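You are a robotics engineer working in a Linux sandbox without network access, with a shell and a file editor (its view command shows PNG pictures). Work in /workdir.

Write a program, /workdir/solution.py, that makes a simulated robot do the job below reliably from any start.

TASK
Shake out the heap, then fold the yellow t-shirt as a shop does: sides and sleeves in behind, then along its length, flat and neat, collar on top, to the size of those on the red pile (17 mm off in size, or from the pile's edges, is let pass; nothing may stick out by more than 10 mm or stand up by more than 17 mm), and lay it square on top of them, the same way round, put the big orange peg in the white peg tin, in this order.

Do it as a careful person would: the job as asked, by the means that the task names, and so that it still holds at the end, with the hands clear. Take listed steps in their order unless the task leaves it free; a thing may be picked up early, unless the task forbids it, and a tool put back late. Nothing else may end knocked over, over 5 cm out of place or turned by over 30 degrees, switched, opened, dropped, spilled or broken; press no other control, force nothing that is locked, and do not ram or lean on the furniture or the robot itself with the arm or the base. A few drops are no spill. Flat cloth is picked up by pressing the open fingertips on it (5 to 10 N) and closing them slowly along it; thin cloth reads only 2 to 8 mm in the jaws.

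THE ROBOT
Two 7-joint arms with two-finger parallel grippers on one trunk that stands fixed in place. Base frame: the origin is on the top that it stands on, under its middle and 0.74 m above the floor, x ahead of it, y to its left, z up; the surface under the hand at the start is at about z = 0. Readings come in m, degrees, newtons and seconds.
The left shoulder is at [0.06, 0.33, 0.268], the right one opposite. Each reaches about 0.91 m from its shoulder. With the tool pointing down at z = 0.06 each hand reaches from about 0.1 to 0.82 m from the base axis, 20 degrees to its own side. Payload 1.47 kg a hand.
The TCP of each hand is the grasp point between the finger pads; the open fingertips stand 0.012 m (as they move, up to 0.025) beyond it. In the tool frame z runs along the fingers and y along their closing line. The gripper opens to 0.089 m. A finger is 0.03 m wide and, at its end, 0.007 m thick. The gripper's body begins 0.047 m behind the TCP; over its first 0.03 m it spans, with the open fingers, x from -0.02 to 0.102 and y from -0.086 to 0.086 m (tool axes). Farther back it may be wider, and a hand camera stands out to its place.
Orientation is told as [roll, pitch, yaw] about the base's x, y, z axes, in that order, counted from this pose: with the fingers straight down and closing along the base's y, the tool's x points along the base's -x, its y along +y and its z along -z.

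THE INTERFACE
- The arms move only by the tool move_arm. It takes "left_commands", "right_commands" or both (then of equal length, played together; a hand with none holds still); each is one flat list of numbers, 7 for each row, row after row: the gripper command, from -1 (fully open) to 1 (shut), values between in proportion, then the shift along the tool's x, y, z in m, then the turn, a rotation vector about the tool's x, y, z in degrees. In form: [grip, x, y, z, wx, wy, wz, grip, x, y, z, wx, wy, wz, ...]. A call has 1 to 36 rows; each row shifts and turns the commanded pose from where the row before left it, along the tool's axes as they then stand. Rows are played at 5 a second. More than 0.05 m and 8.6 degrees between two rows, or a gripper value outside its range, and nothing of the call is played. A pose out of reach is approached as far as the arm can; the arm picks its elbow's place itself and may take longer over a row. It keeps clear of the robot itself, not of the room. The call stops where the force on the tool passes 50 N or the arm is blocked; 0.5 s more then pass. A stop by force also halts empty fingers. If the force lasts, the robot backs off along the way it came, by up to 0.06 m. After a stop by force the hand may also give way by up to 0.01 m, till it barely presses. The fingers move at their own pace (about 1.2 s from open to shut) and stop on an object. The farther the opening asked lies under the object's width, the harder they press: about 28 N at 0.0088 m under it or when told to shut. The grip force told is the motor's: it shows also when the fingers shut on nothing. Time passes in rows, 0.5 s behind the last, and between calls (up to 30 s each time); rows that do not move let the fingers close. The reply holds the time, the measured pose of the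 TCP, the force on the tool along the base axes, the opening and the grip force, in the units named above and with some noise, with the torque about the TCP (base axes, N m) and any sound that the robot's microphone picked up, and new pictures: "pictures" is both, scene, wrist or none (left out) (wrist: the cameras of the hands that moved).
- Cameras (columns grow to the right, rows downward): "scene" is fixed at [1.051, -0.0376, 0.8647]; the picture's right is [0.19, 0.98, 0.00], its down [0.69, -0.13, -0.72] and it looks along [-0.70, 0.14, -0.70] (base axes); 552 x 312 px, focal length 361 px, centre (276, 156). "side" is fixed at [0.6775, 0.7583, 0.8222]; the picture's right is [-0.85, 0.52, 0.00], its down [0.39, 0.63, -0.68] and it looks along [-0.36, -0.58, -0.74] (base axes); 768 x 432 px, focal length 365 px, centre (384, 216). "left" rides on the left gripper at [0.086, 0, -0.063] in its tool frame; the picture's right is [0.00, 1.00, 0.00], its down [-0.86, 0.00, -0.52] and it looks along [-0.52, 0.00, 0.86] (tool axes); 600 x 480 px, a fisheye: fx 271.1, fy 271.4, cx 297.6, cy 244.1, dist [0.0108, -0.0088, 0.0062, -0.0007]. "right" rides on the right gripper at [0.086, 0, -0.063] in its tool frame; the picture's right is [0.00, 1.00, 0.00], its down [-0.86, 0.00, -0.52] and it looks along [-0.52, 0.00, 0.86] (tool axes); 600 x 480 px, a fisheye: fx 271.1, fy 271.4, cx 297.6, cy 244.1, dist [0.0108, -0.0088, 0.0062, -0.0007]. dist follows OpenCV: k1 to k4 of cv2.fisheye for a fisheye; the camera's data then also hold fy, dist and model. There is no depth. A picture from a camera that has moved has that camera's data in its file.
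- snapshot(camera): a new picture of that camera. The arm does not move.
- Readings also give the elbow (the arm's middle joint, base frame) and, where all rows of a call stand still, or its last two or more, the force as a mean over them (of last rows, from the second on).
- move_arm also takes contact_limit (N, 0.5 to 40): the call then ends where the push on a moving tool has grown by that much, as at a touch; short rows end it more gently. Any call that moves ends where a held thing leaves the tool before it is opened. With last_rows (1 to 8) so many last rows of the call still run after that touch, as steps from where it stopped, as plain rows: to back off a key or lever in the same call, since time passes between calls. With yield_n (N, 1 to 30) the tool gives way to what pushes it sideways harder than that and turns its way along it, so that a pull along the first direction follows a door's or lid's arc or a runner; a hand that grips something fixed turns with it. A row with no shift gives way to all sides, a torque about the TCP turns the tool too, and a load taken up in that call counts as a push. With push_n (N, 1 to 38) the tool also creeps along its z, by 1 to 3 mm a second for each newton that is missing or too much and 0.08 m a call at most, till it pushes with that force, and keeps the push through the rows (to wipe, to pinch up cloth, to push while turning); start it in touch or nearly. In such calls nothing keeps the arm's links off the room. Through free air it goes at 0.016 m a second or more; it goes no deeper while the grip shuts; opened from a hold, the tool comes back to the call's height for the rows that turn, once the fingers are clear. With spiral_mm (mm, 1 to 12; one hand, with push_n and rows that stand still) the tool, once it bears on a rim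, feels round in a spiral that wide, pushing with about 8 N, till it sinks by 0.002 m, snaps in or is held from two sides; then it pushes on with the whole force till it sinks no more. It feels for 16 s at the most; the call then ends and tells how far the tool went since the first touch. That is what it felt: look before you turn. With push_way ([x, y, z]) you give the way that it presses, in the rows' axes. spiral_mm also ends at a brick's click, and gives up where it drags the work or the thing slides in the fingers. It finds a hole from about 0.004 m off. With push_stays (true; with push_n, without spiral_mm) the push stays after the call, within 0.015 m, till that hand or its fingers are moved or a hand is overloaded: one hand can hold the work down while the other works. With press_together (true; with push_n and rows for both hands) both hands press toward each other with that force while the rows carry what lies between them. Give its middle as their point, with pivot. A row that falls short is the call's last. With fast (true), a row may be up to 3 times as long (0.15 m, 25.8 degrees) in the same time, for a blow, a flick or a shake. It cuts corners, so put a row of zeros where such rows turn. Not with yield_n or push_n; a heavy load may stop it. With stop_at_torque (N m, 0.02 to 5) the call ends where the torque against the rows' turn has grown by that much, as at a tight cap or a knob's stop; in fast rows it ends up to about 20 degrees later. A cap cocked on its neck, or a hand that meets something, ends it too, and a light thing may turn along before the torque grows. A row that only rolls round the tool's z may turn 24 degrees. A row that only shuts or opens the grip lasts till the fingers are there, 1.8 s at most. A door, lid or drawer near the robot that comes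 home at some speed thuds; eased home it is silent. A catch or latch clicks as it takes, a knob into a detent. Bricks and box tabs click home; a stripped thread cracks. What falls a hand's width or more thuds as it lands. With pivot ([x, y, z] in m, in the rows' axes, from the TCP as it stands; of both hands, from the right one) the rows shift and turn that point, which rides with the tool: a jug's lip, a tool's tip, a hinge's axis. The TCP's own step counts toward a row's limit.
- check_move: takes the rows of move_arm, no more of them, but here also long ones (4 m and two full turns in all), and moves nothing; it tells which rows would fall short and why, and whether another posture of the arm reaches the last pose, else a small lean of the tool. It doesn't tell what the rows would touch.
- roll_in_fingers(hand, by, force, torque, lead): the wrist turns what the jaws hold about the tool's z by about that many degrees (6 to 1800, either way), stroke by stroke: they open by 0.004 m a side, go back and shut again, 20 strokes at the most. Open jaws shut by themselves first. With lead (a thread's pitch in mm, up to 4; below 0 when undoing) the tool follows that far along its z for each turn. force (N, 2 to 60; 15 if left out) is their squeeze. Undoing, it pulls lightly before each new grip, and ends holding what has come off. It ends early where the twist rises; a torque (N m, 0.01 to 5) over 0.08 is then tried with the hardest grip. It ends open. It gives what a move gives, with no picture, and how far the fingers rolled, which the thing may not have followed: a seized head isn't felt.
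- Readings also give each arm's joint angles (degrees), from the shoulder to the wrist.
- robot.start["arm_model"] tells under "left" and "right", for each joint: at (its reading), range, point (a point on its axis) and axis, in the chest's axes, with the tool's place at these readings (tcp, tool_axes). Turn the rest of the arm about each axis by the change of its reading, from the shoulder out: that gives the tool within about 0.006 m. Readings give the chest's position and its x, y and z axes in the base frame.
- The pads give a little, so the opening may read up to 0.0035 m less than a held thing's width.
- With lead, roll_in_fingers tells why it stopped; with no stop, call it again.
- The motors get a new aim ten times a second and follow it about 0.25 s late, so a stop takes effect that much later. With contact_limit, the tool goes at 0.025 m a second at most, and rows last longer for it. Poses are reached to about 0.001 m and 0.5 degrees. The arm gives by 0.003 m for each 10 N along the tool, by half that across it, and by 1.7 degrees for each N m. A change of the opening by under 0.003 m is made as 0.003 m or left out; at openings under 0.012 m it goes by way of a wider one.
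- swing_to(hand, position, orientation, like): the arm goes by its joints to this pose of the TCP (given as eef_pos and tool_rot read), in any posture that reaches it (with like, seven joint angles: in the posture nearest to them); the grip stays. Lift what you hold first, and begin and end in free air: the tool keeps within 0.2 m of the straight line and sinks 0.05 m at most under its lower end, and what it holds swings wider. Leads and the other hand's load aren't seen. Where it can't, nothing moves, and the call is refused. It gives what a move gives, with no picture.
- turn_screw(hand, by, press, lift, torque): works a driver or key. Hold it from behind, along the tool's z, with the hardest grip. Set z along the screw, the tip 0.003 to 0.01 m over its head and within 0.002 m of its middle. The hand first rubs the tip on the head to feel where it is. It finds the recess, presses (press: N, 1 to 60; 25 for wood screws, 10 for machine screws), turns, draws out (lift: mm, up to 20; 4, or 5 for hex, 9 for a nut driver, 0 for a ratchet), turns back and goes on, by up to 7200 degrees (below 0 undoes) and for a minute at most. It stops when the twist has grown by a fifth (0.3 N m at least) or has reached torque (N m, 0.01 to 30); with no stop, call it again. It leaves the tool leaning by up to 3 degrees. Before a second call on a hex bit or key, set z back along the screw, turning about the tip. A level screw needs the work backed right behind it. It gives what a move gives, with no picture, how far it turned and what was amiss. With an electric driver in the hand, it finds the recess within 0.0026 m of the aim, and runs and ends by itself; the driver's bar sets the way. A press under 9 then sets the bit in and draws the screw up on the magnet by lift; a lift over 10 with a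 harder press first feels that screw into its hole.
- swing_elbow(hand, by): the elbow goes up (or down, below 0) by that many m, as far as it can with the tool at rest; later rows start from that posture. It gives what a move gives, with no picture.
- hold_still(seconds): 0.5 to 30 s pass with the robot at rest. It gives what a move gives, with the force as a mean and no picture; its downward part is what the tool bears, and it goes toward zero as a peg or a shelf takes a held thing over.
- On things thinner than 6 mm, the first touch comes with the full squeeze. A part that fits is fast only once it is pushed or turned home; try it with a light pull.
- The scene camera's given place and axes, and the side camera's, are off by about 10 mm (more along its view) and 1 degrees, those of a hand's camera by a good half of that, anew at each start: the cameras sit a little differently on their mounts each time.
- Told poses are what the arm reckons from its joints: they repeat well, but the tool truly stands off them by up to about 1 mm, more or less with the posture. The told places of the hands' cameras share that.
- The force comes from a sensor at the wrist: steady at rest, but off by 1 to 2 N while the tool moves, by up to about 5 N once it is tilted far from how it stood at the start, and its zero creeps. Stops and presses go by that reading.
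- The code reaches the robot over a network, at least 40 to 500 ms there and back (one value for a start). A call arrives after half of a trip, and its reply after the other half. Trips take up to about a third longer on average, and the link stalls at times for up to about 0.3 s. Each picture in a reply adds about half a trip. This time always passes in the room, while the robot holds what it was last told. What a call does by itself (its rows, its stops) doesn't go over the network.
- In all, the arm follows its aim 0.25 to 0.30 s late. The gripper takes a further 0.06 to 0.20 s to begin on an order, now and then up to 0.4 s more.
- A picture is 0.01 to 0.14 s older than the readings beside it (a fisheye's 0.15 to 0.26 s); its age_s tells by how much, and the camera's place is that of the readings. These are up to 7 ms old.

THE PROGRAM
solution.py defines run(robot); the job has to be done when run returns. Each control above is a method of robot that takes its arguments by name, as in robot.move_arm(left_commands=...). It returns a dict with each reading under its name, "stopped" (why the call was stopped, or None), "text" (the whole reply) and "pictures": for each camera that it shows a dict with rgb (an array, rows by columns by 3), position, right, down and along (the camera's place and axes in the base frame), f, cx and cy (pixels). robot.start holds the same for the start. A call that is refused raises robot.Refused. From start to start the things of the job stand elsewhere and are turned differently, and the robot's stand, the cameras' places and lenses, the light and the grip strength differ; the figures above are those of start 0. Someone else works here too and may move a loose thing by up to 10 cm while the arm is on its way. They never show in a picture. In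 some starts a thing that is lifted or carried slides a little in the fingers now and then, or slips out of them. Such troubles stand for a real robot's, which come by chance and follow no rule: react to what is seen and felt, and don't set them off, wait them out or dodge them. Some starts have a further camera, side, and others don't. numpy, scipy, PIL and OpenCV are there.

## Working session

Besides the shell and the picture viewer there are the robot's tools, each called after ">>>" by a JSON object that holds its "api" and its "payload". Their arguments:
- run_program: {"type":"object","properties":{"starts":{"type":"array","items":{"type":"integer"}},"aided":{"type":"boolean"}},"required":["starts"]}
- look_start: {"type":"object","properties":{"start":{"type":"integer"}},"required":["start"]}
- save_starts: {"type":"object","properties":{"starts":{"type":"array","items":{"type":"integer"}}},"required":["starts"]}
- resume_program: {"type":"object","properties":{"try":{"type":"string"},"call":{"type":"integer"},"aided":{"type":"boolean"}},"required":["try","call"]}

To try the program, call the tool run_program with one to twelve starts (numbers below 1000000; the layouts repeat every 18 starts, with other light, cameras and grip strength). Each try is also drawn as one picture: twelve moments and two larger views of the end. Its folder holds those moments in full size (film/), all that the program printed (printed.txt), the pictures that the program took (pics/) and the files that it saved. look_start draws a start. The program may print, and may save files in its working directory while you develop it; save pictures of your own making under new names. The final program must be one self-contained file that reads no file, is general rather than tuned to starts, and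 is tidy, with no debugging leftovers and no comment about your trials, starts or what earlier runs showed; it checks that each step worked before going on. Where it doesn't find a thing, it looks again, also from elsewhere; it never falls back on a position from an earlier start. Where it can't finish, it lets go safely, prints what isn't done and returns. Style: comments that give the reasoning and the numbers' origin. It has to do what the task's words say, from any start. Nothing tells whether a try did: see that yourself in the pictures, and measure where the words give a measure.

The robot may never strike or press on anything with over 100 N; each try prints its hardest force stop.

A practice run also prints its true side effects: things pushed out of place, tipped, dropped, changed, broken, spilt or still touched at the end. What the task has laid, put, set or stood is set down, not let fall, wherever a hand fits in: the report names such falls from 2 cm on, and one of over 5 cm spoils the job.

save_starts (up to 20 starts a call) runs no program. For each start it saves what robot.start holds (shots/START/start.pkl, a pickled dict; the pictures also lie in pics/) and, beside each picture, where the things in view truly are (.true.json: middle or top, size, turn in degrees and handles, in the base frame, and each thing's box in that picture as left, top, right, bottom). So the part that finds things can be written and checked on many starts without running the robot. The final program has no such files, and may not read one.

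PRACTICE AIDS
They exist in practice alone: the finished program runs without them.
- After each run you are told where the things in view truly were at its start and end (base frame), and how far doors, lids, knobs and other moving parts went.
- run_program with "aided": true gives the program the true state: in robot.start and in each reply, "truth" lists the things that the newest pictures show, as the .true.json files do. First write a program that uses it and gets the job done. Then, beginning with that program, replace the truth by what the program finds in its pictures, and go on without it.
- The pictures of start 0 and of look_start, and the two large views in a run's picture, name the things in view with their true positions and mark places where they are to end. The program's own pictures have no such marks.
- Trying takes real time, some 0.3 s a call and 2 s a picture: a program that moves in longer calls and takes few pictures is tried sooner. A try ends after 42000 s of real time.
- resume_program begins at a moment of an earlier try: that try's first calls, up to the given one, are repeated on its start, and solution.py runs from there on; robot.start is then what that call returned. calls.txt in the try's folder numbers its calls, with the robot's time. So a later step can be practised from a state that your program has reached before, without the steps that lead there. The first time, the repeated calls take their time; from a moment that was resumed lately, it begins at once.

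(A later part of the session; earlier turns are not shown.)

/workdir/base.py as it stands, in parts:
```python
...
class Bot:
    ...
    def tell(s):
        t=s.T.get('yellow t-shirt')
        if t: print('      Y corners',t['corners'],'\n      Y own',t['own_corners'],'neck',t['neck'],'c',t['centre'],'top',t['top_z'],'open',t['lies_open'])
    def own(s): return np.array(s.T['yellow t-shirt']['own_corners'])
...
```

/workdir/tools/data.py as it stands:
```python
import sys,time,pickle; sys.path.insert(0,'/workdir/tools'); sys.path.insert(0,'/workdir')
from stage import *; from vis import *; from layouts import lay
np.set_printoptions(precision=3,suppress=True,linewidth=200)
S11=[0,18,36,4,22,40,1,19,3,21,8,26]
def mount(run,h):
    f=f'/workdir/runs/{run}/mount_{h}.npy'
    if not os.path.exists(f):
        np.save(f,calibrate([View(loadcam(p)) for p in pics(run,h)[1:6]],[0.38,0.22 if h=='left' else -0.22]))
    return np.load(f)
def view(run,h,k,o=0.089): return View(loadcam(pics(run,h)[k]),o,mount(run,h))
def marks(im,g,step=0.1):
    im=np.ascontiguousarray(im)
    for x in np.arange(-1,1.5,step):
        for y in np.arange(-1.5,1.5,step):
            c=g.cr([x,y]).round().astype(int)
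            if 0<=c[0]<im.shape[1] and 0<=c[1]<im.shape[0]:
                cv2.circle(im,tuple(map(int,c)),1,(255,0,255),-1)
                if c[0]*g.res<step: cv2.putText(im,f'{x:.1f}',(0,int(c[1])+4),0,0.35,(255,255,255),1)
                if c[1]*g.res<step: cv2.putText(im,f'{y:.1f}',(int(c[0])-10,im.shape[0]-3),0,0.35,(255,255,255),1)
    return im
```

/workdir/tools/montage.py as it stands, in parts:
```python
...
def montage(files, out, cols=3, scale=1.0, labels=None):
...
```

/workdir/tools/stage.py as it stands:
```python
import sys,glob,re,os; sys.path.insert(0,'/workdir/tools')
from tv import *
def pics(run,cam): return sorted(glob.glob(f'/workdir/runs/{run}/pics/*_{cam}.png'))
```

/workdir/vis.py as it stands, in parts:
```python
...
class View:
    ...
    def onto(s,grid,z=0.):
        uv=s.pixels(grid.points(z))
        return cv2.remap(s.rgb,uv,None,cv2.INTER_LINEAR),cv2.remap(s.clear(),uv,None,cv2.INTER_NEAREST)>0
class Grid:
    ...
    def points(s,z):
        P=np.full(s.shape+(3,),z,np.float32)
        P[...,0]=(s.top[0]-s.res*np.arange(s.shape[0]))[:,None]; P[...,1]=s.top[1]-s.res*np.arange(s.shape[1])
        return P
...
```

View /workdir/view/a.png

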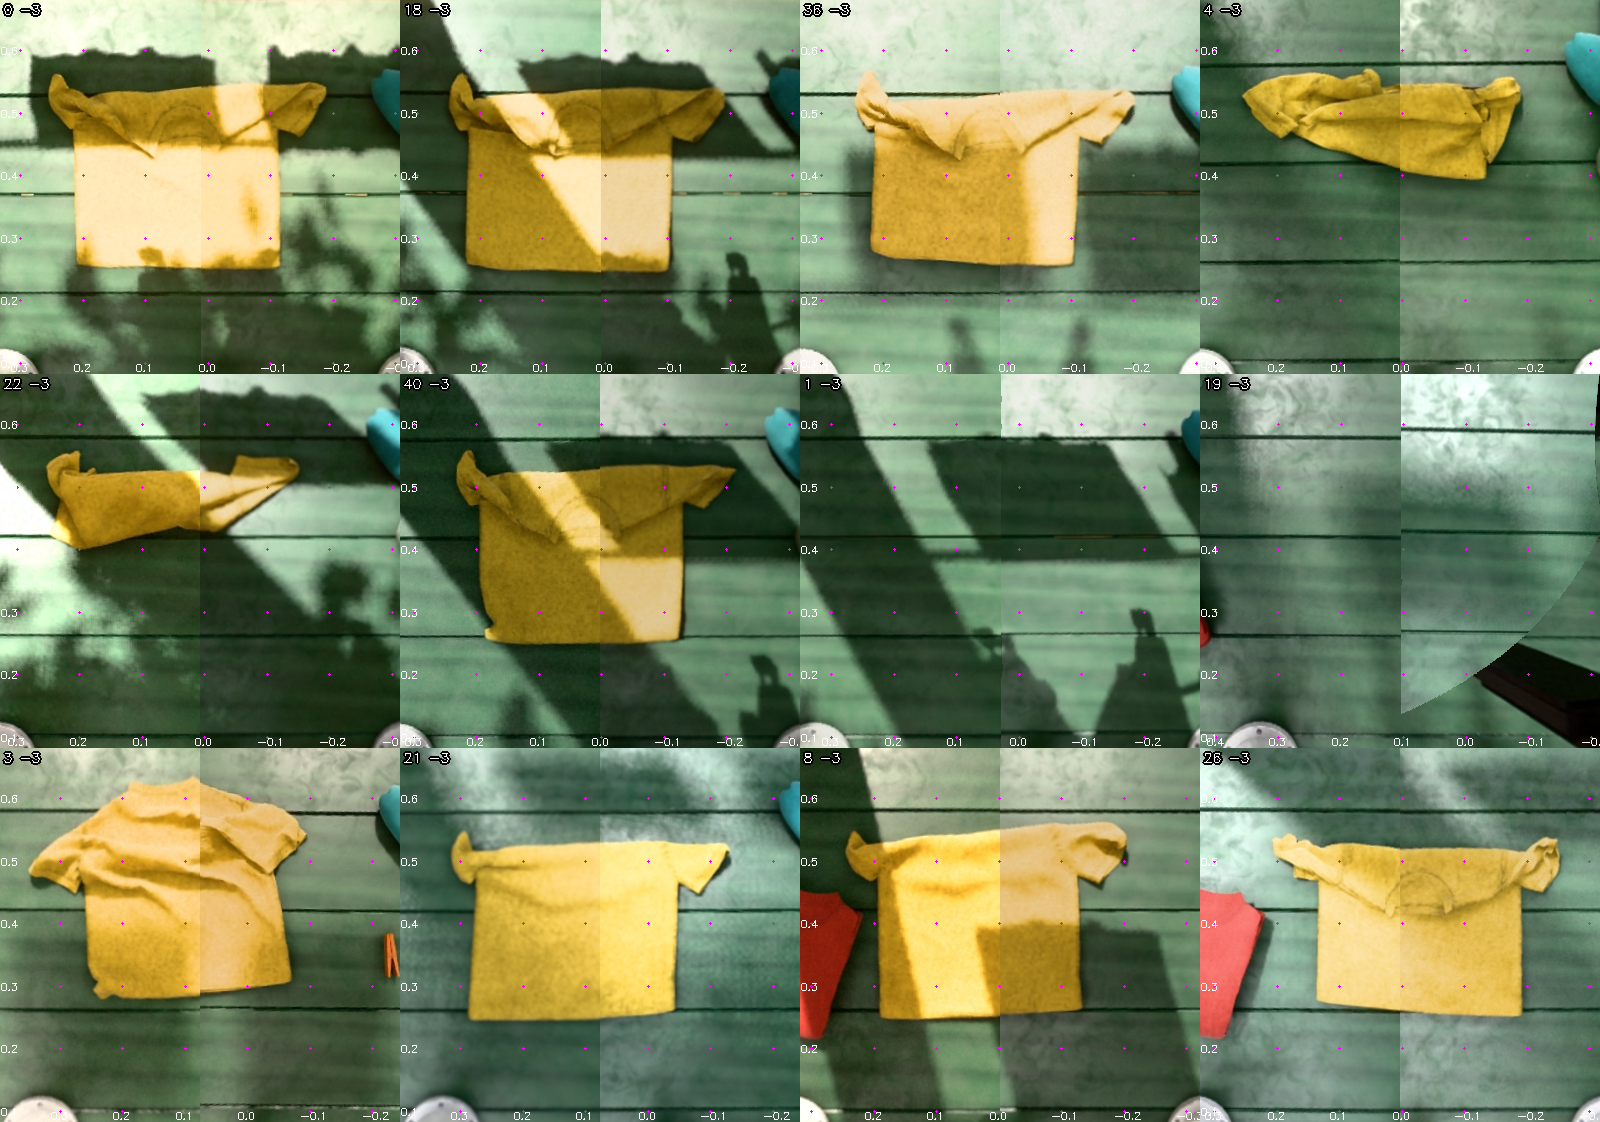

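```bash
cd /workdir && cat > /tmp/v1.py <<'E'
import sys; sys.path.insert(0,'/workdir/tools')
from data import *
ims=[];lab=[]
for s in [0,18,36,4,22,40,21,8,26]:
    run=f'011_start{s}'
    for k in (-2,-1):
        vs=[view(run,h,k) for h in ('left','right')]
        c=(vs[0].at+vs[1].at)/2
        g=Grid([0.40,c[1]],np.array([0.27,0.26]),0.002)
        a,oa=vs[0].onto(g,0.004); b,ob=vs[1].onto(g,0.004)
        Y=g.points(0)[...,1]
        im=np.where((((Y>c[1])&oa)|~ob)[...,None],a,b)
        ims.append(marks(im,g)[...,::-1]); lab.append(f'{s} {k}')
montage(ims,'view/a.png',6,1.0,lab)
E
python /tmp/v1.py
```

```text
(no output)
```

View /workdir/view/a.png

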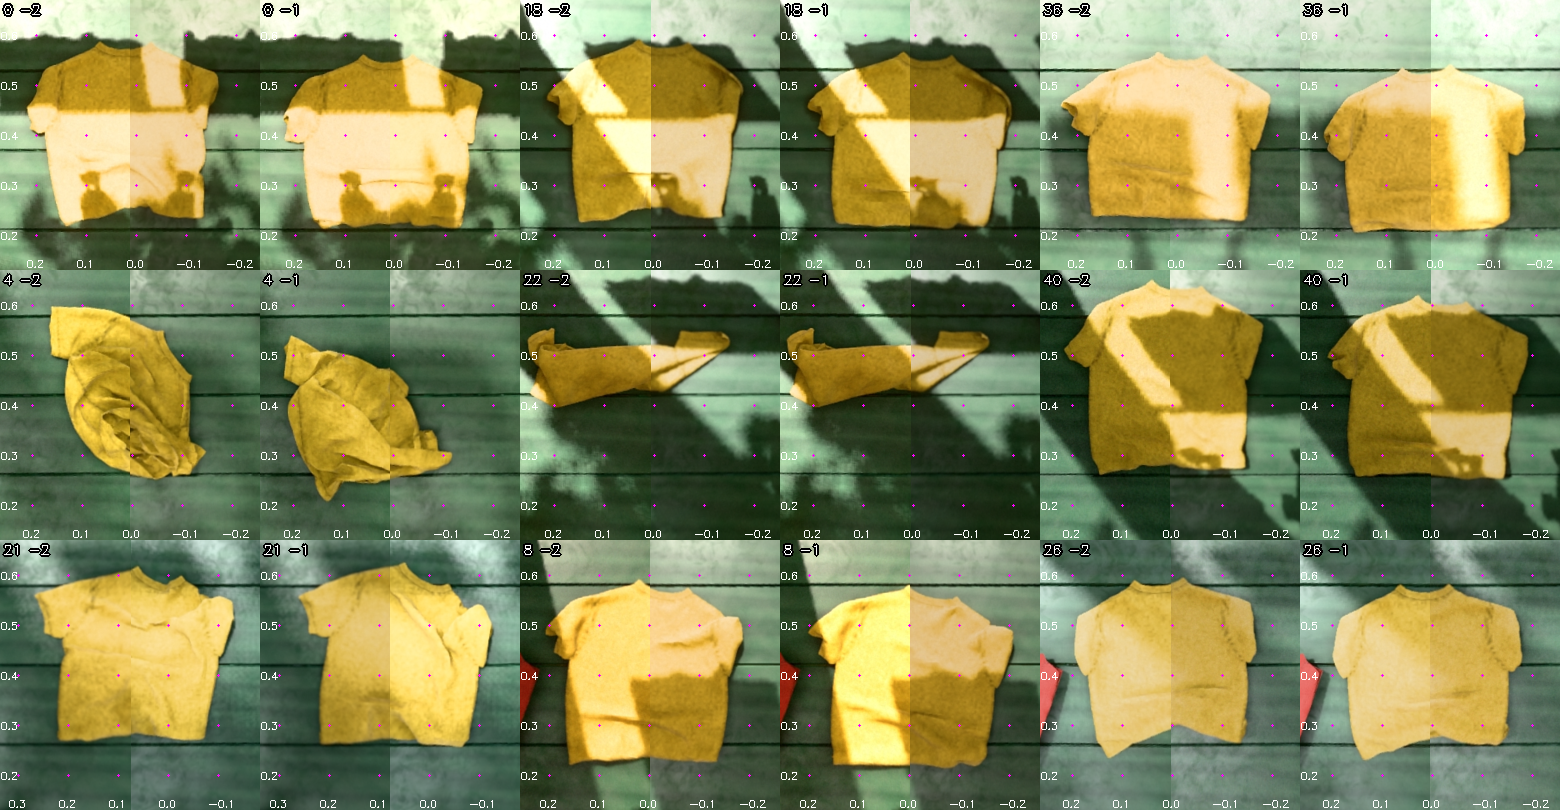

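```bash
cd /workdir && cat > /tmp/v1.py <<'E'
import sys; sys.path.insert(0,'/workdir/tools')
from data import *
import re
ims=[];lab=[]
for s in [0,18,36,4,22,40,3,21,8,26]:
    run=f'011_start{s}'
    v=view(run,'right',10)
    log=open(f'runs/{run}/log.txt').read()
    own=[eval(m) for m in re.findall(r'Y own (\[\[.*?\]\])',log)]
    g=Grid([0.41,v.at[1]+0.22],np.array([0.14,0.25]),0.001)
    a,oa=v.onto(g,0.006)
    ims.append(marks(a,g)[...,::-1]); lab.append(f'{s}')
montage(ims,'view/a.png',3,1.0,lab)
for s in range(18):
    T=lay(s); f=lambda k:np.round(T[k]['centre'][:2],2).tolist() if k in T else None
    print(s,'pile',f('folded red t-shirt'),T['folded red t-shirt']['yaw']+90,'peg',f('big orange peg'),'tin',f('white peg tin'),'teal',f('teal swim shorts'),'heap',f('yellow t-shirt'))
E
python /tmp/v1.py
```

```text
0 pile [0.24, 0.53] -20.0 peg [0.24, -0.28] tin [0.38, -0.4] teal [0.55, -0.37] heap [0.57, 0.54]
1 pile [0.33, 0.52] 24.0 peg [0.3, -0.25] tin [0.37, -0.38] teal [0.6, -0.37] heap [0.58, 0.58]
2 pile [0.21, 0.55] 8.0 peg [0.21, -0.23] tin [0.32, -0.35] teal [0.5, -0.37] heap [0.52, 0.47]
3 pile [0.34, 0.57] 0.0 peg [0.3, -0.21] tin [0.4, -0.33] teal [0.6, -0.32] heap [0.62, 0.59]
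4 pile [0.3, 0.53] -12.0 peg [0.31, -0.28] tin [0.42, -0.35] teal [0.6, -0.37] heap [0.6, 0.46]
5 pile [0.32, 0.4] -5.0 peg [0.31, -0.44] tin None teal None heap [0.6, 0.32]
6 pile [0.36, 0.66] -2.0 peg [0.31, -0.16] tin [0.39, -0.27] teal [0.6, -0.27] heap [0.58, 0.57]
7 pile [0.29, 0.52] 8.0 peg [0.26, -0.23] tin [0.33, -0.36] teal None heap [0.56, 0.56]
8 pile [0.35, 0.33] -16.0 peg [0.31, -0.38] tin [0.4, -0.56] teal None heap [0.58, 0.42]
9 pile [0.29, 0.4] 13.0 peg [0.3, -0.41] tin [0.37, -0.54] teal [0.6, -0.52] heap [0.6, 0.41]
10 pile [0.17, 0.65] 0.0 peg [0.16, -0.18] tin [0.27, -0.28] teal [0.44, -0.27] heap [0.44, 0.66]
11 pile [0.34, 0.26] -4.0 peg [0.3, -0.51] tin [0.37, -0.63] teal None heap [0.58, 0.32]
12 pile [0.3, 0.2] 13.0 peg [0.26, -0.54] tin [0.3, -0.67] teal None heap [0.56, 0.18]
13 pile [0.29, 0.22] -12.0 peg [0.25, -0.56] tin [0.29, -0.68] teal None heap [0.54, 0.17]
14 pile [0.24, 0.6] 8.0 peg [0.2, -0.18] tin [0.3, -0.32] teal [0.5, -0.32] heap [0.53, 0.56]
15 pile [0.29, 0.38] 6.0 peg [0.29, -0.41] tin [0.34, -0.51] teal None heap [0.62, 0.44]
16 pile [0.32, 0.3] 1.0 peg [0.3, -0.53] tin [0.43, -0.63] teal None heap [0.6, 0.32]
17 pile [0.29, 0.62] 29.0 peg [0.26, -0.14] tin [0.32, -0.3] teal [0.55, -0.27] heap [0.56, 0.66]
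```

View /workdir/view/a.png

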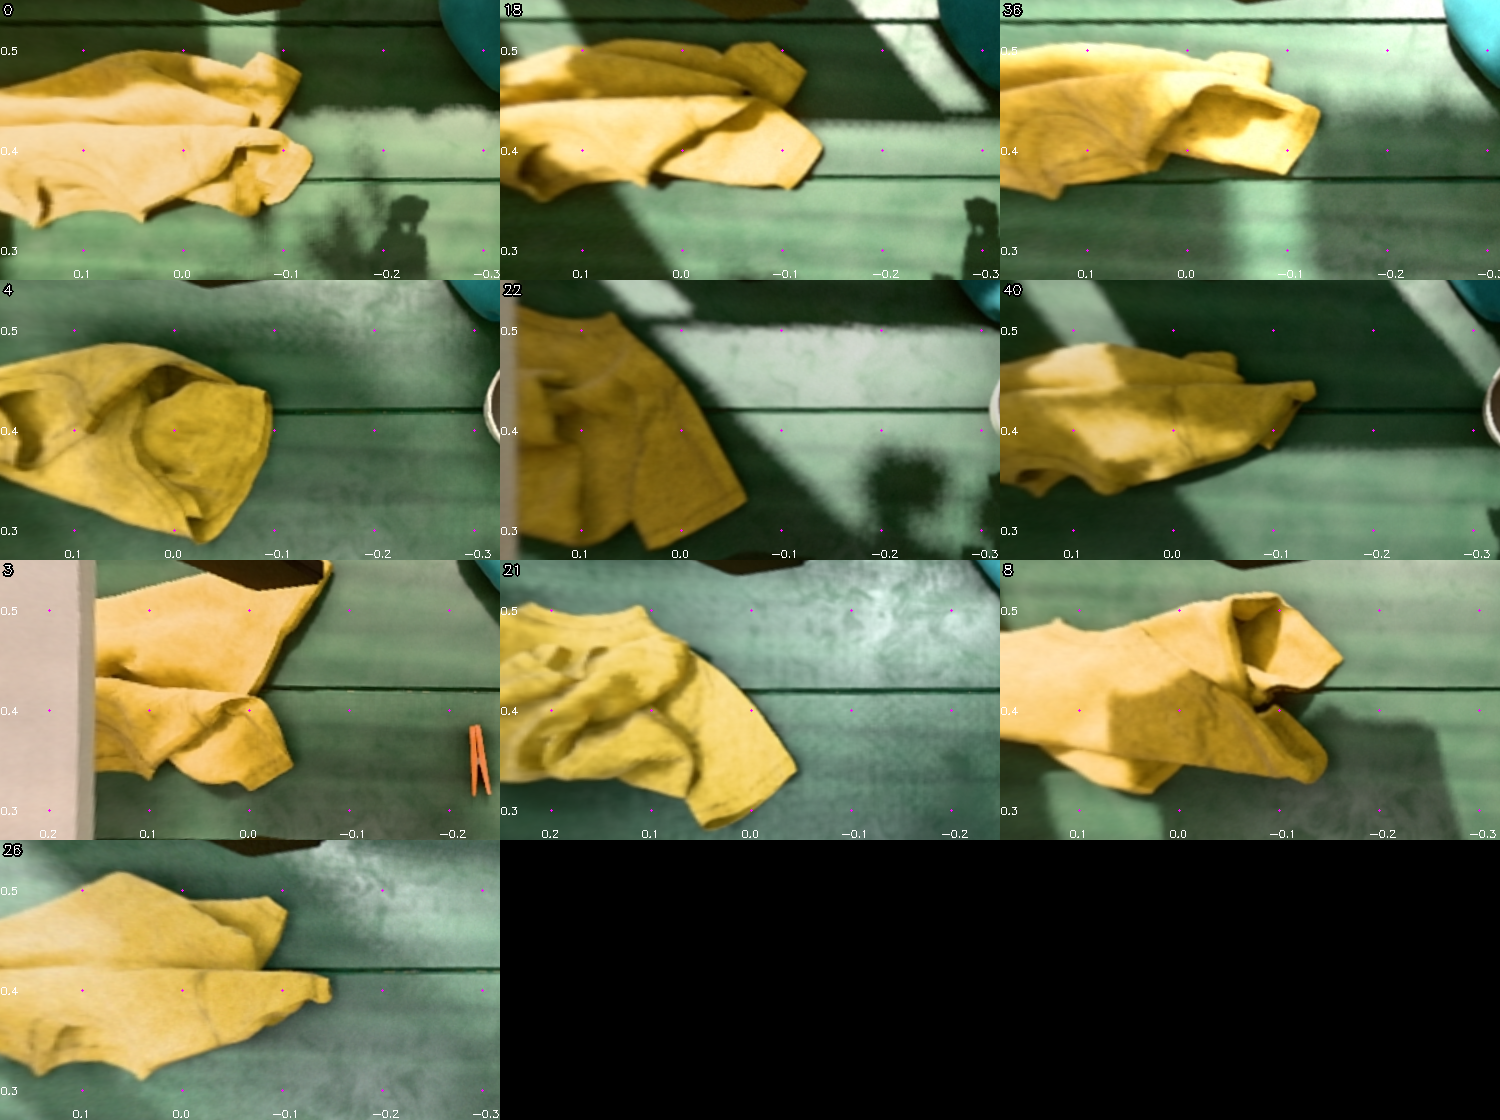

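```bash
cd /workdir && cat > /tmp/v1.py <<'E'
import sys; sys.path.insert(0,'/workdir/tools')
from data import *
import re
ims=[];lab=[]
for s in [0,4,1,19,3,8]:
    run=f'011_start{s}'
    v=view(run,'left',6); T=lay(s%18); c=T['yellow t-shirt']['centre']; own=T['yellow t-shirt']['own_corners']
    g=Grid([c[0]+0.02,c[1]],np.array([0.2,0.22]),0.001)
    a,oa=v.onto(g,0.004); a=marks(a,g)
    for i,p in enumerate(own): cv2.putText(a,str(i),tuple(g.cr(p).astype(int).tolist()),0,0.5,(255,0,0),2)
    ims.append(a[...,::-1]); lab.append(f'{s}')
montage(ims,'view/a.png',3,1.0,lab)
print({(tuple(lay(s)['folded red t-shirt']['size'])) for s in range(18)})
E
python /tmp/v1.py; grep -n -A3 '^#1[1-9] ' runs/011_start3/log.txt | grep -v '^--' | cut -c1-220 | grep -v ' Y ' | head -50
```

```text
{(0.189, 0.229, 0.021)}
45:#11 move_arm t=36.9 (+1.2) real 2 
46-      r [0.3991, -0.3323, 0.0899] [0.1, -0.4, -173.1] F [0.0, 0.3, -0.1] o 0.0076 q [53, -17, -55, 153, -23, 40, 10]
47:#12 move_arm t=39.9 (+3.0) real 5 
48-      r [0.3988, -0.3331, 0.0305] [0.1, -0.3, -173.0] F [0.4, -0.1, 0.0] o 0.0076 q [67, 2, -67, 156, 4, 24, -10]
49:#13 move_arm t=42.5 (+2.6) real 7 
50-      r [0.3991, -0.3336, 0.1505] [0.1, -0.3, -173.1] F [-0.2, 0.4, -0.2] o 0.0276 q [50, -29, -50, 148, -27, 55, 14]
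53:#14 move_arm t=45.6 (+3.1) real 5 
54-      r [0.3295, -0.3738, 0.2998] [-0.3, 0.0, 90.1] F [-0.2, 0.3, -0.7] o 0.0888 q [18, -45, -19, 140, -14, 83, 96]
55:#15 move_arm t=48.0 (+2.4) real 6 
56-      l [0.5218, 0.5147, 0.2196] [0.0, 14.8, -80.2] F [-0.3, 0.1, 0.2] o 0.0888 q [16, 5, -33, 114, -14, 60, 90]
60:#16 move_arm t=52.8 (+4.8) real 83 
61-      l [0.605, 0.5135, 0.2756] [0.1, 0.1, -110.5] F [0.4, 0.3, 0.0] o 0.0048 q [2, 21, -25, 84, 9, 77, 45]
62:#17 move_arm t=57.5 (+4.7) real 108 
63-      l [0.4033, -0.1258, 0.5397] [33.1, -11.5, -123.0] F [0.0, -0.5, -0.5] o 0.0032 q [31, -2, 22, 82, -1, 65, 114]
64:#18 move_arm t=61.5 (+4.0) real 99 
65-      l [0.4215, 0.3068, 0.1103] [-0.1, 0.0, -90.2] F [0.0, 0.1, 0.1] o 0.0032 q [7, -9, -4, 149, -1, 41, 94]
66-      r [0.3999, -0.154, 0.2195] [0.3, 14.9, 89.9] F [-0.2, 0.2, -0.5] o 0.0888 q [29, -10, 5, 128, -12, 71, 129]
69:#19 move_arm t=65.8 (+4.3) real 109 
70-      l [0.4215, 0.3067, 0.1102] [-0.1, -0.1, -90.0] F [0.2, 0.1, 0.0] o 0.0032 q [7, -9, -4, 149, -1, 41, 94]
71-      r [0.3604, -0.013, 0.0278] [-0.5, 0.2, 169.3] F [-0.2, 1.4, 5.1] o 0.0048 q [37, 15, 9, 136, -5, 28, 61]
72-#20 move_arm t=69.2 (+3.4) real 95 
```

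View /workdir/view/a.png

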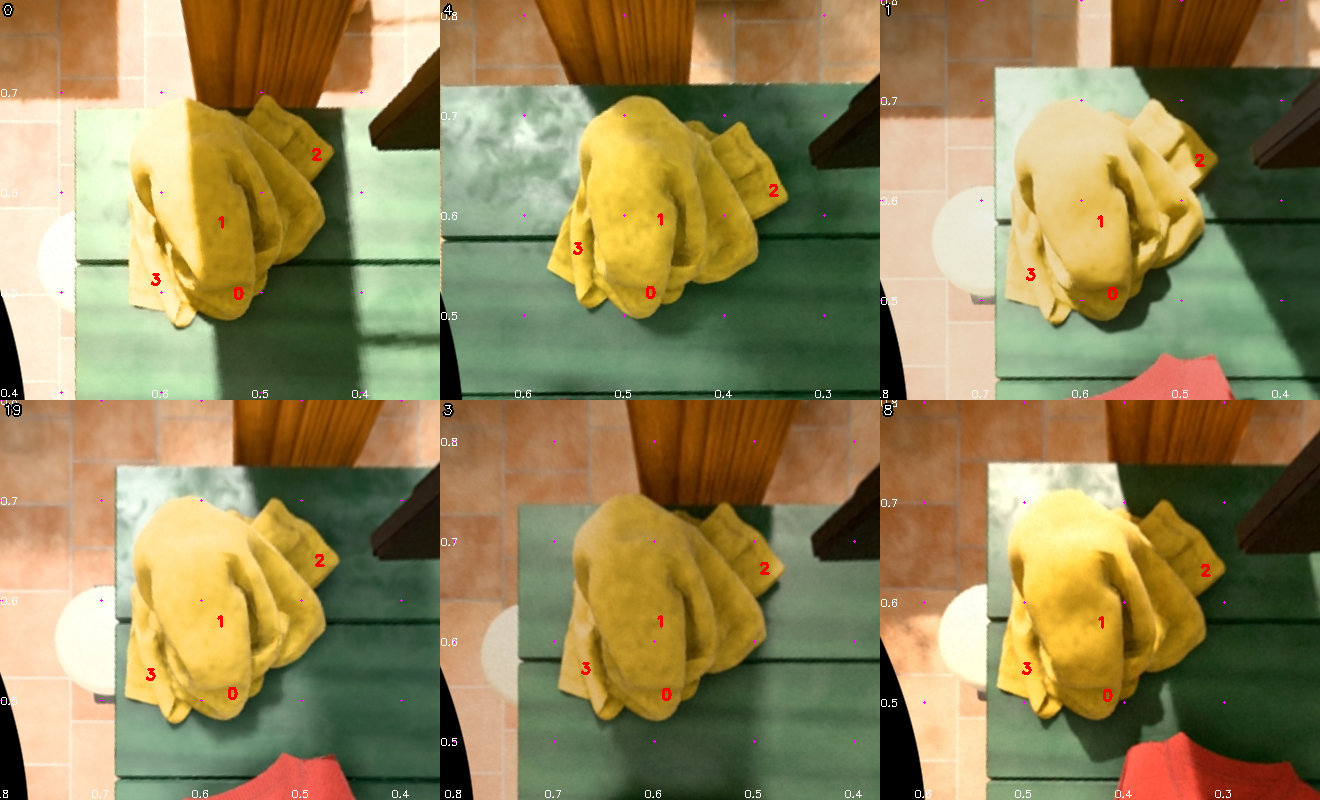

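```bash
cd /workdir && cat > /tmp/v1.py <<'E'
import sys; sys.path.insert(0,'/workdir/tools')
from data import *
ims=[];lab=[]
for s in [0,22,19,8]:
    run=f'011_start{s}'
    vs=[view(run,h,k) for h in ('left','right') for k in range(1,6)]
    g=Grid([0.38,0.0],np.array([0.48,0.95]),0.0025)
    A=[];
    for v in vs:
        a,ok=v.onto(g,0.0); P=g.points(0); ok&=np.linalg.norm(P-v.at,axis=-1)<2.2*v.at[2]
        A.append(np.where(ok[...,None],a,np.nan))
    m=np.nan_to_num(np.nanmedian(np.array(A),0)).astype(np.uint8)
    ims.append(marks(m,g)[...,::-1]); lab.append(f'{s}')
montage(ims,'view/a.png',2,1.0,lab)
ims=[]
for s in [0,22,19,8,36,21]:
    run=f'011_start{s}'
    ims+= [pics(run,'right')[k] for k in (6,9)]
montage(ims,'view/b.png',4,0.6)
E
python /tmp/v1.py 2>/dev/null
```

```text
(no output)
```

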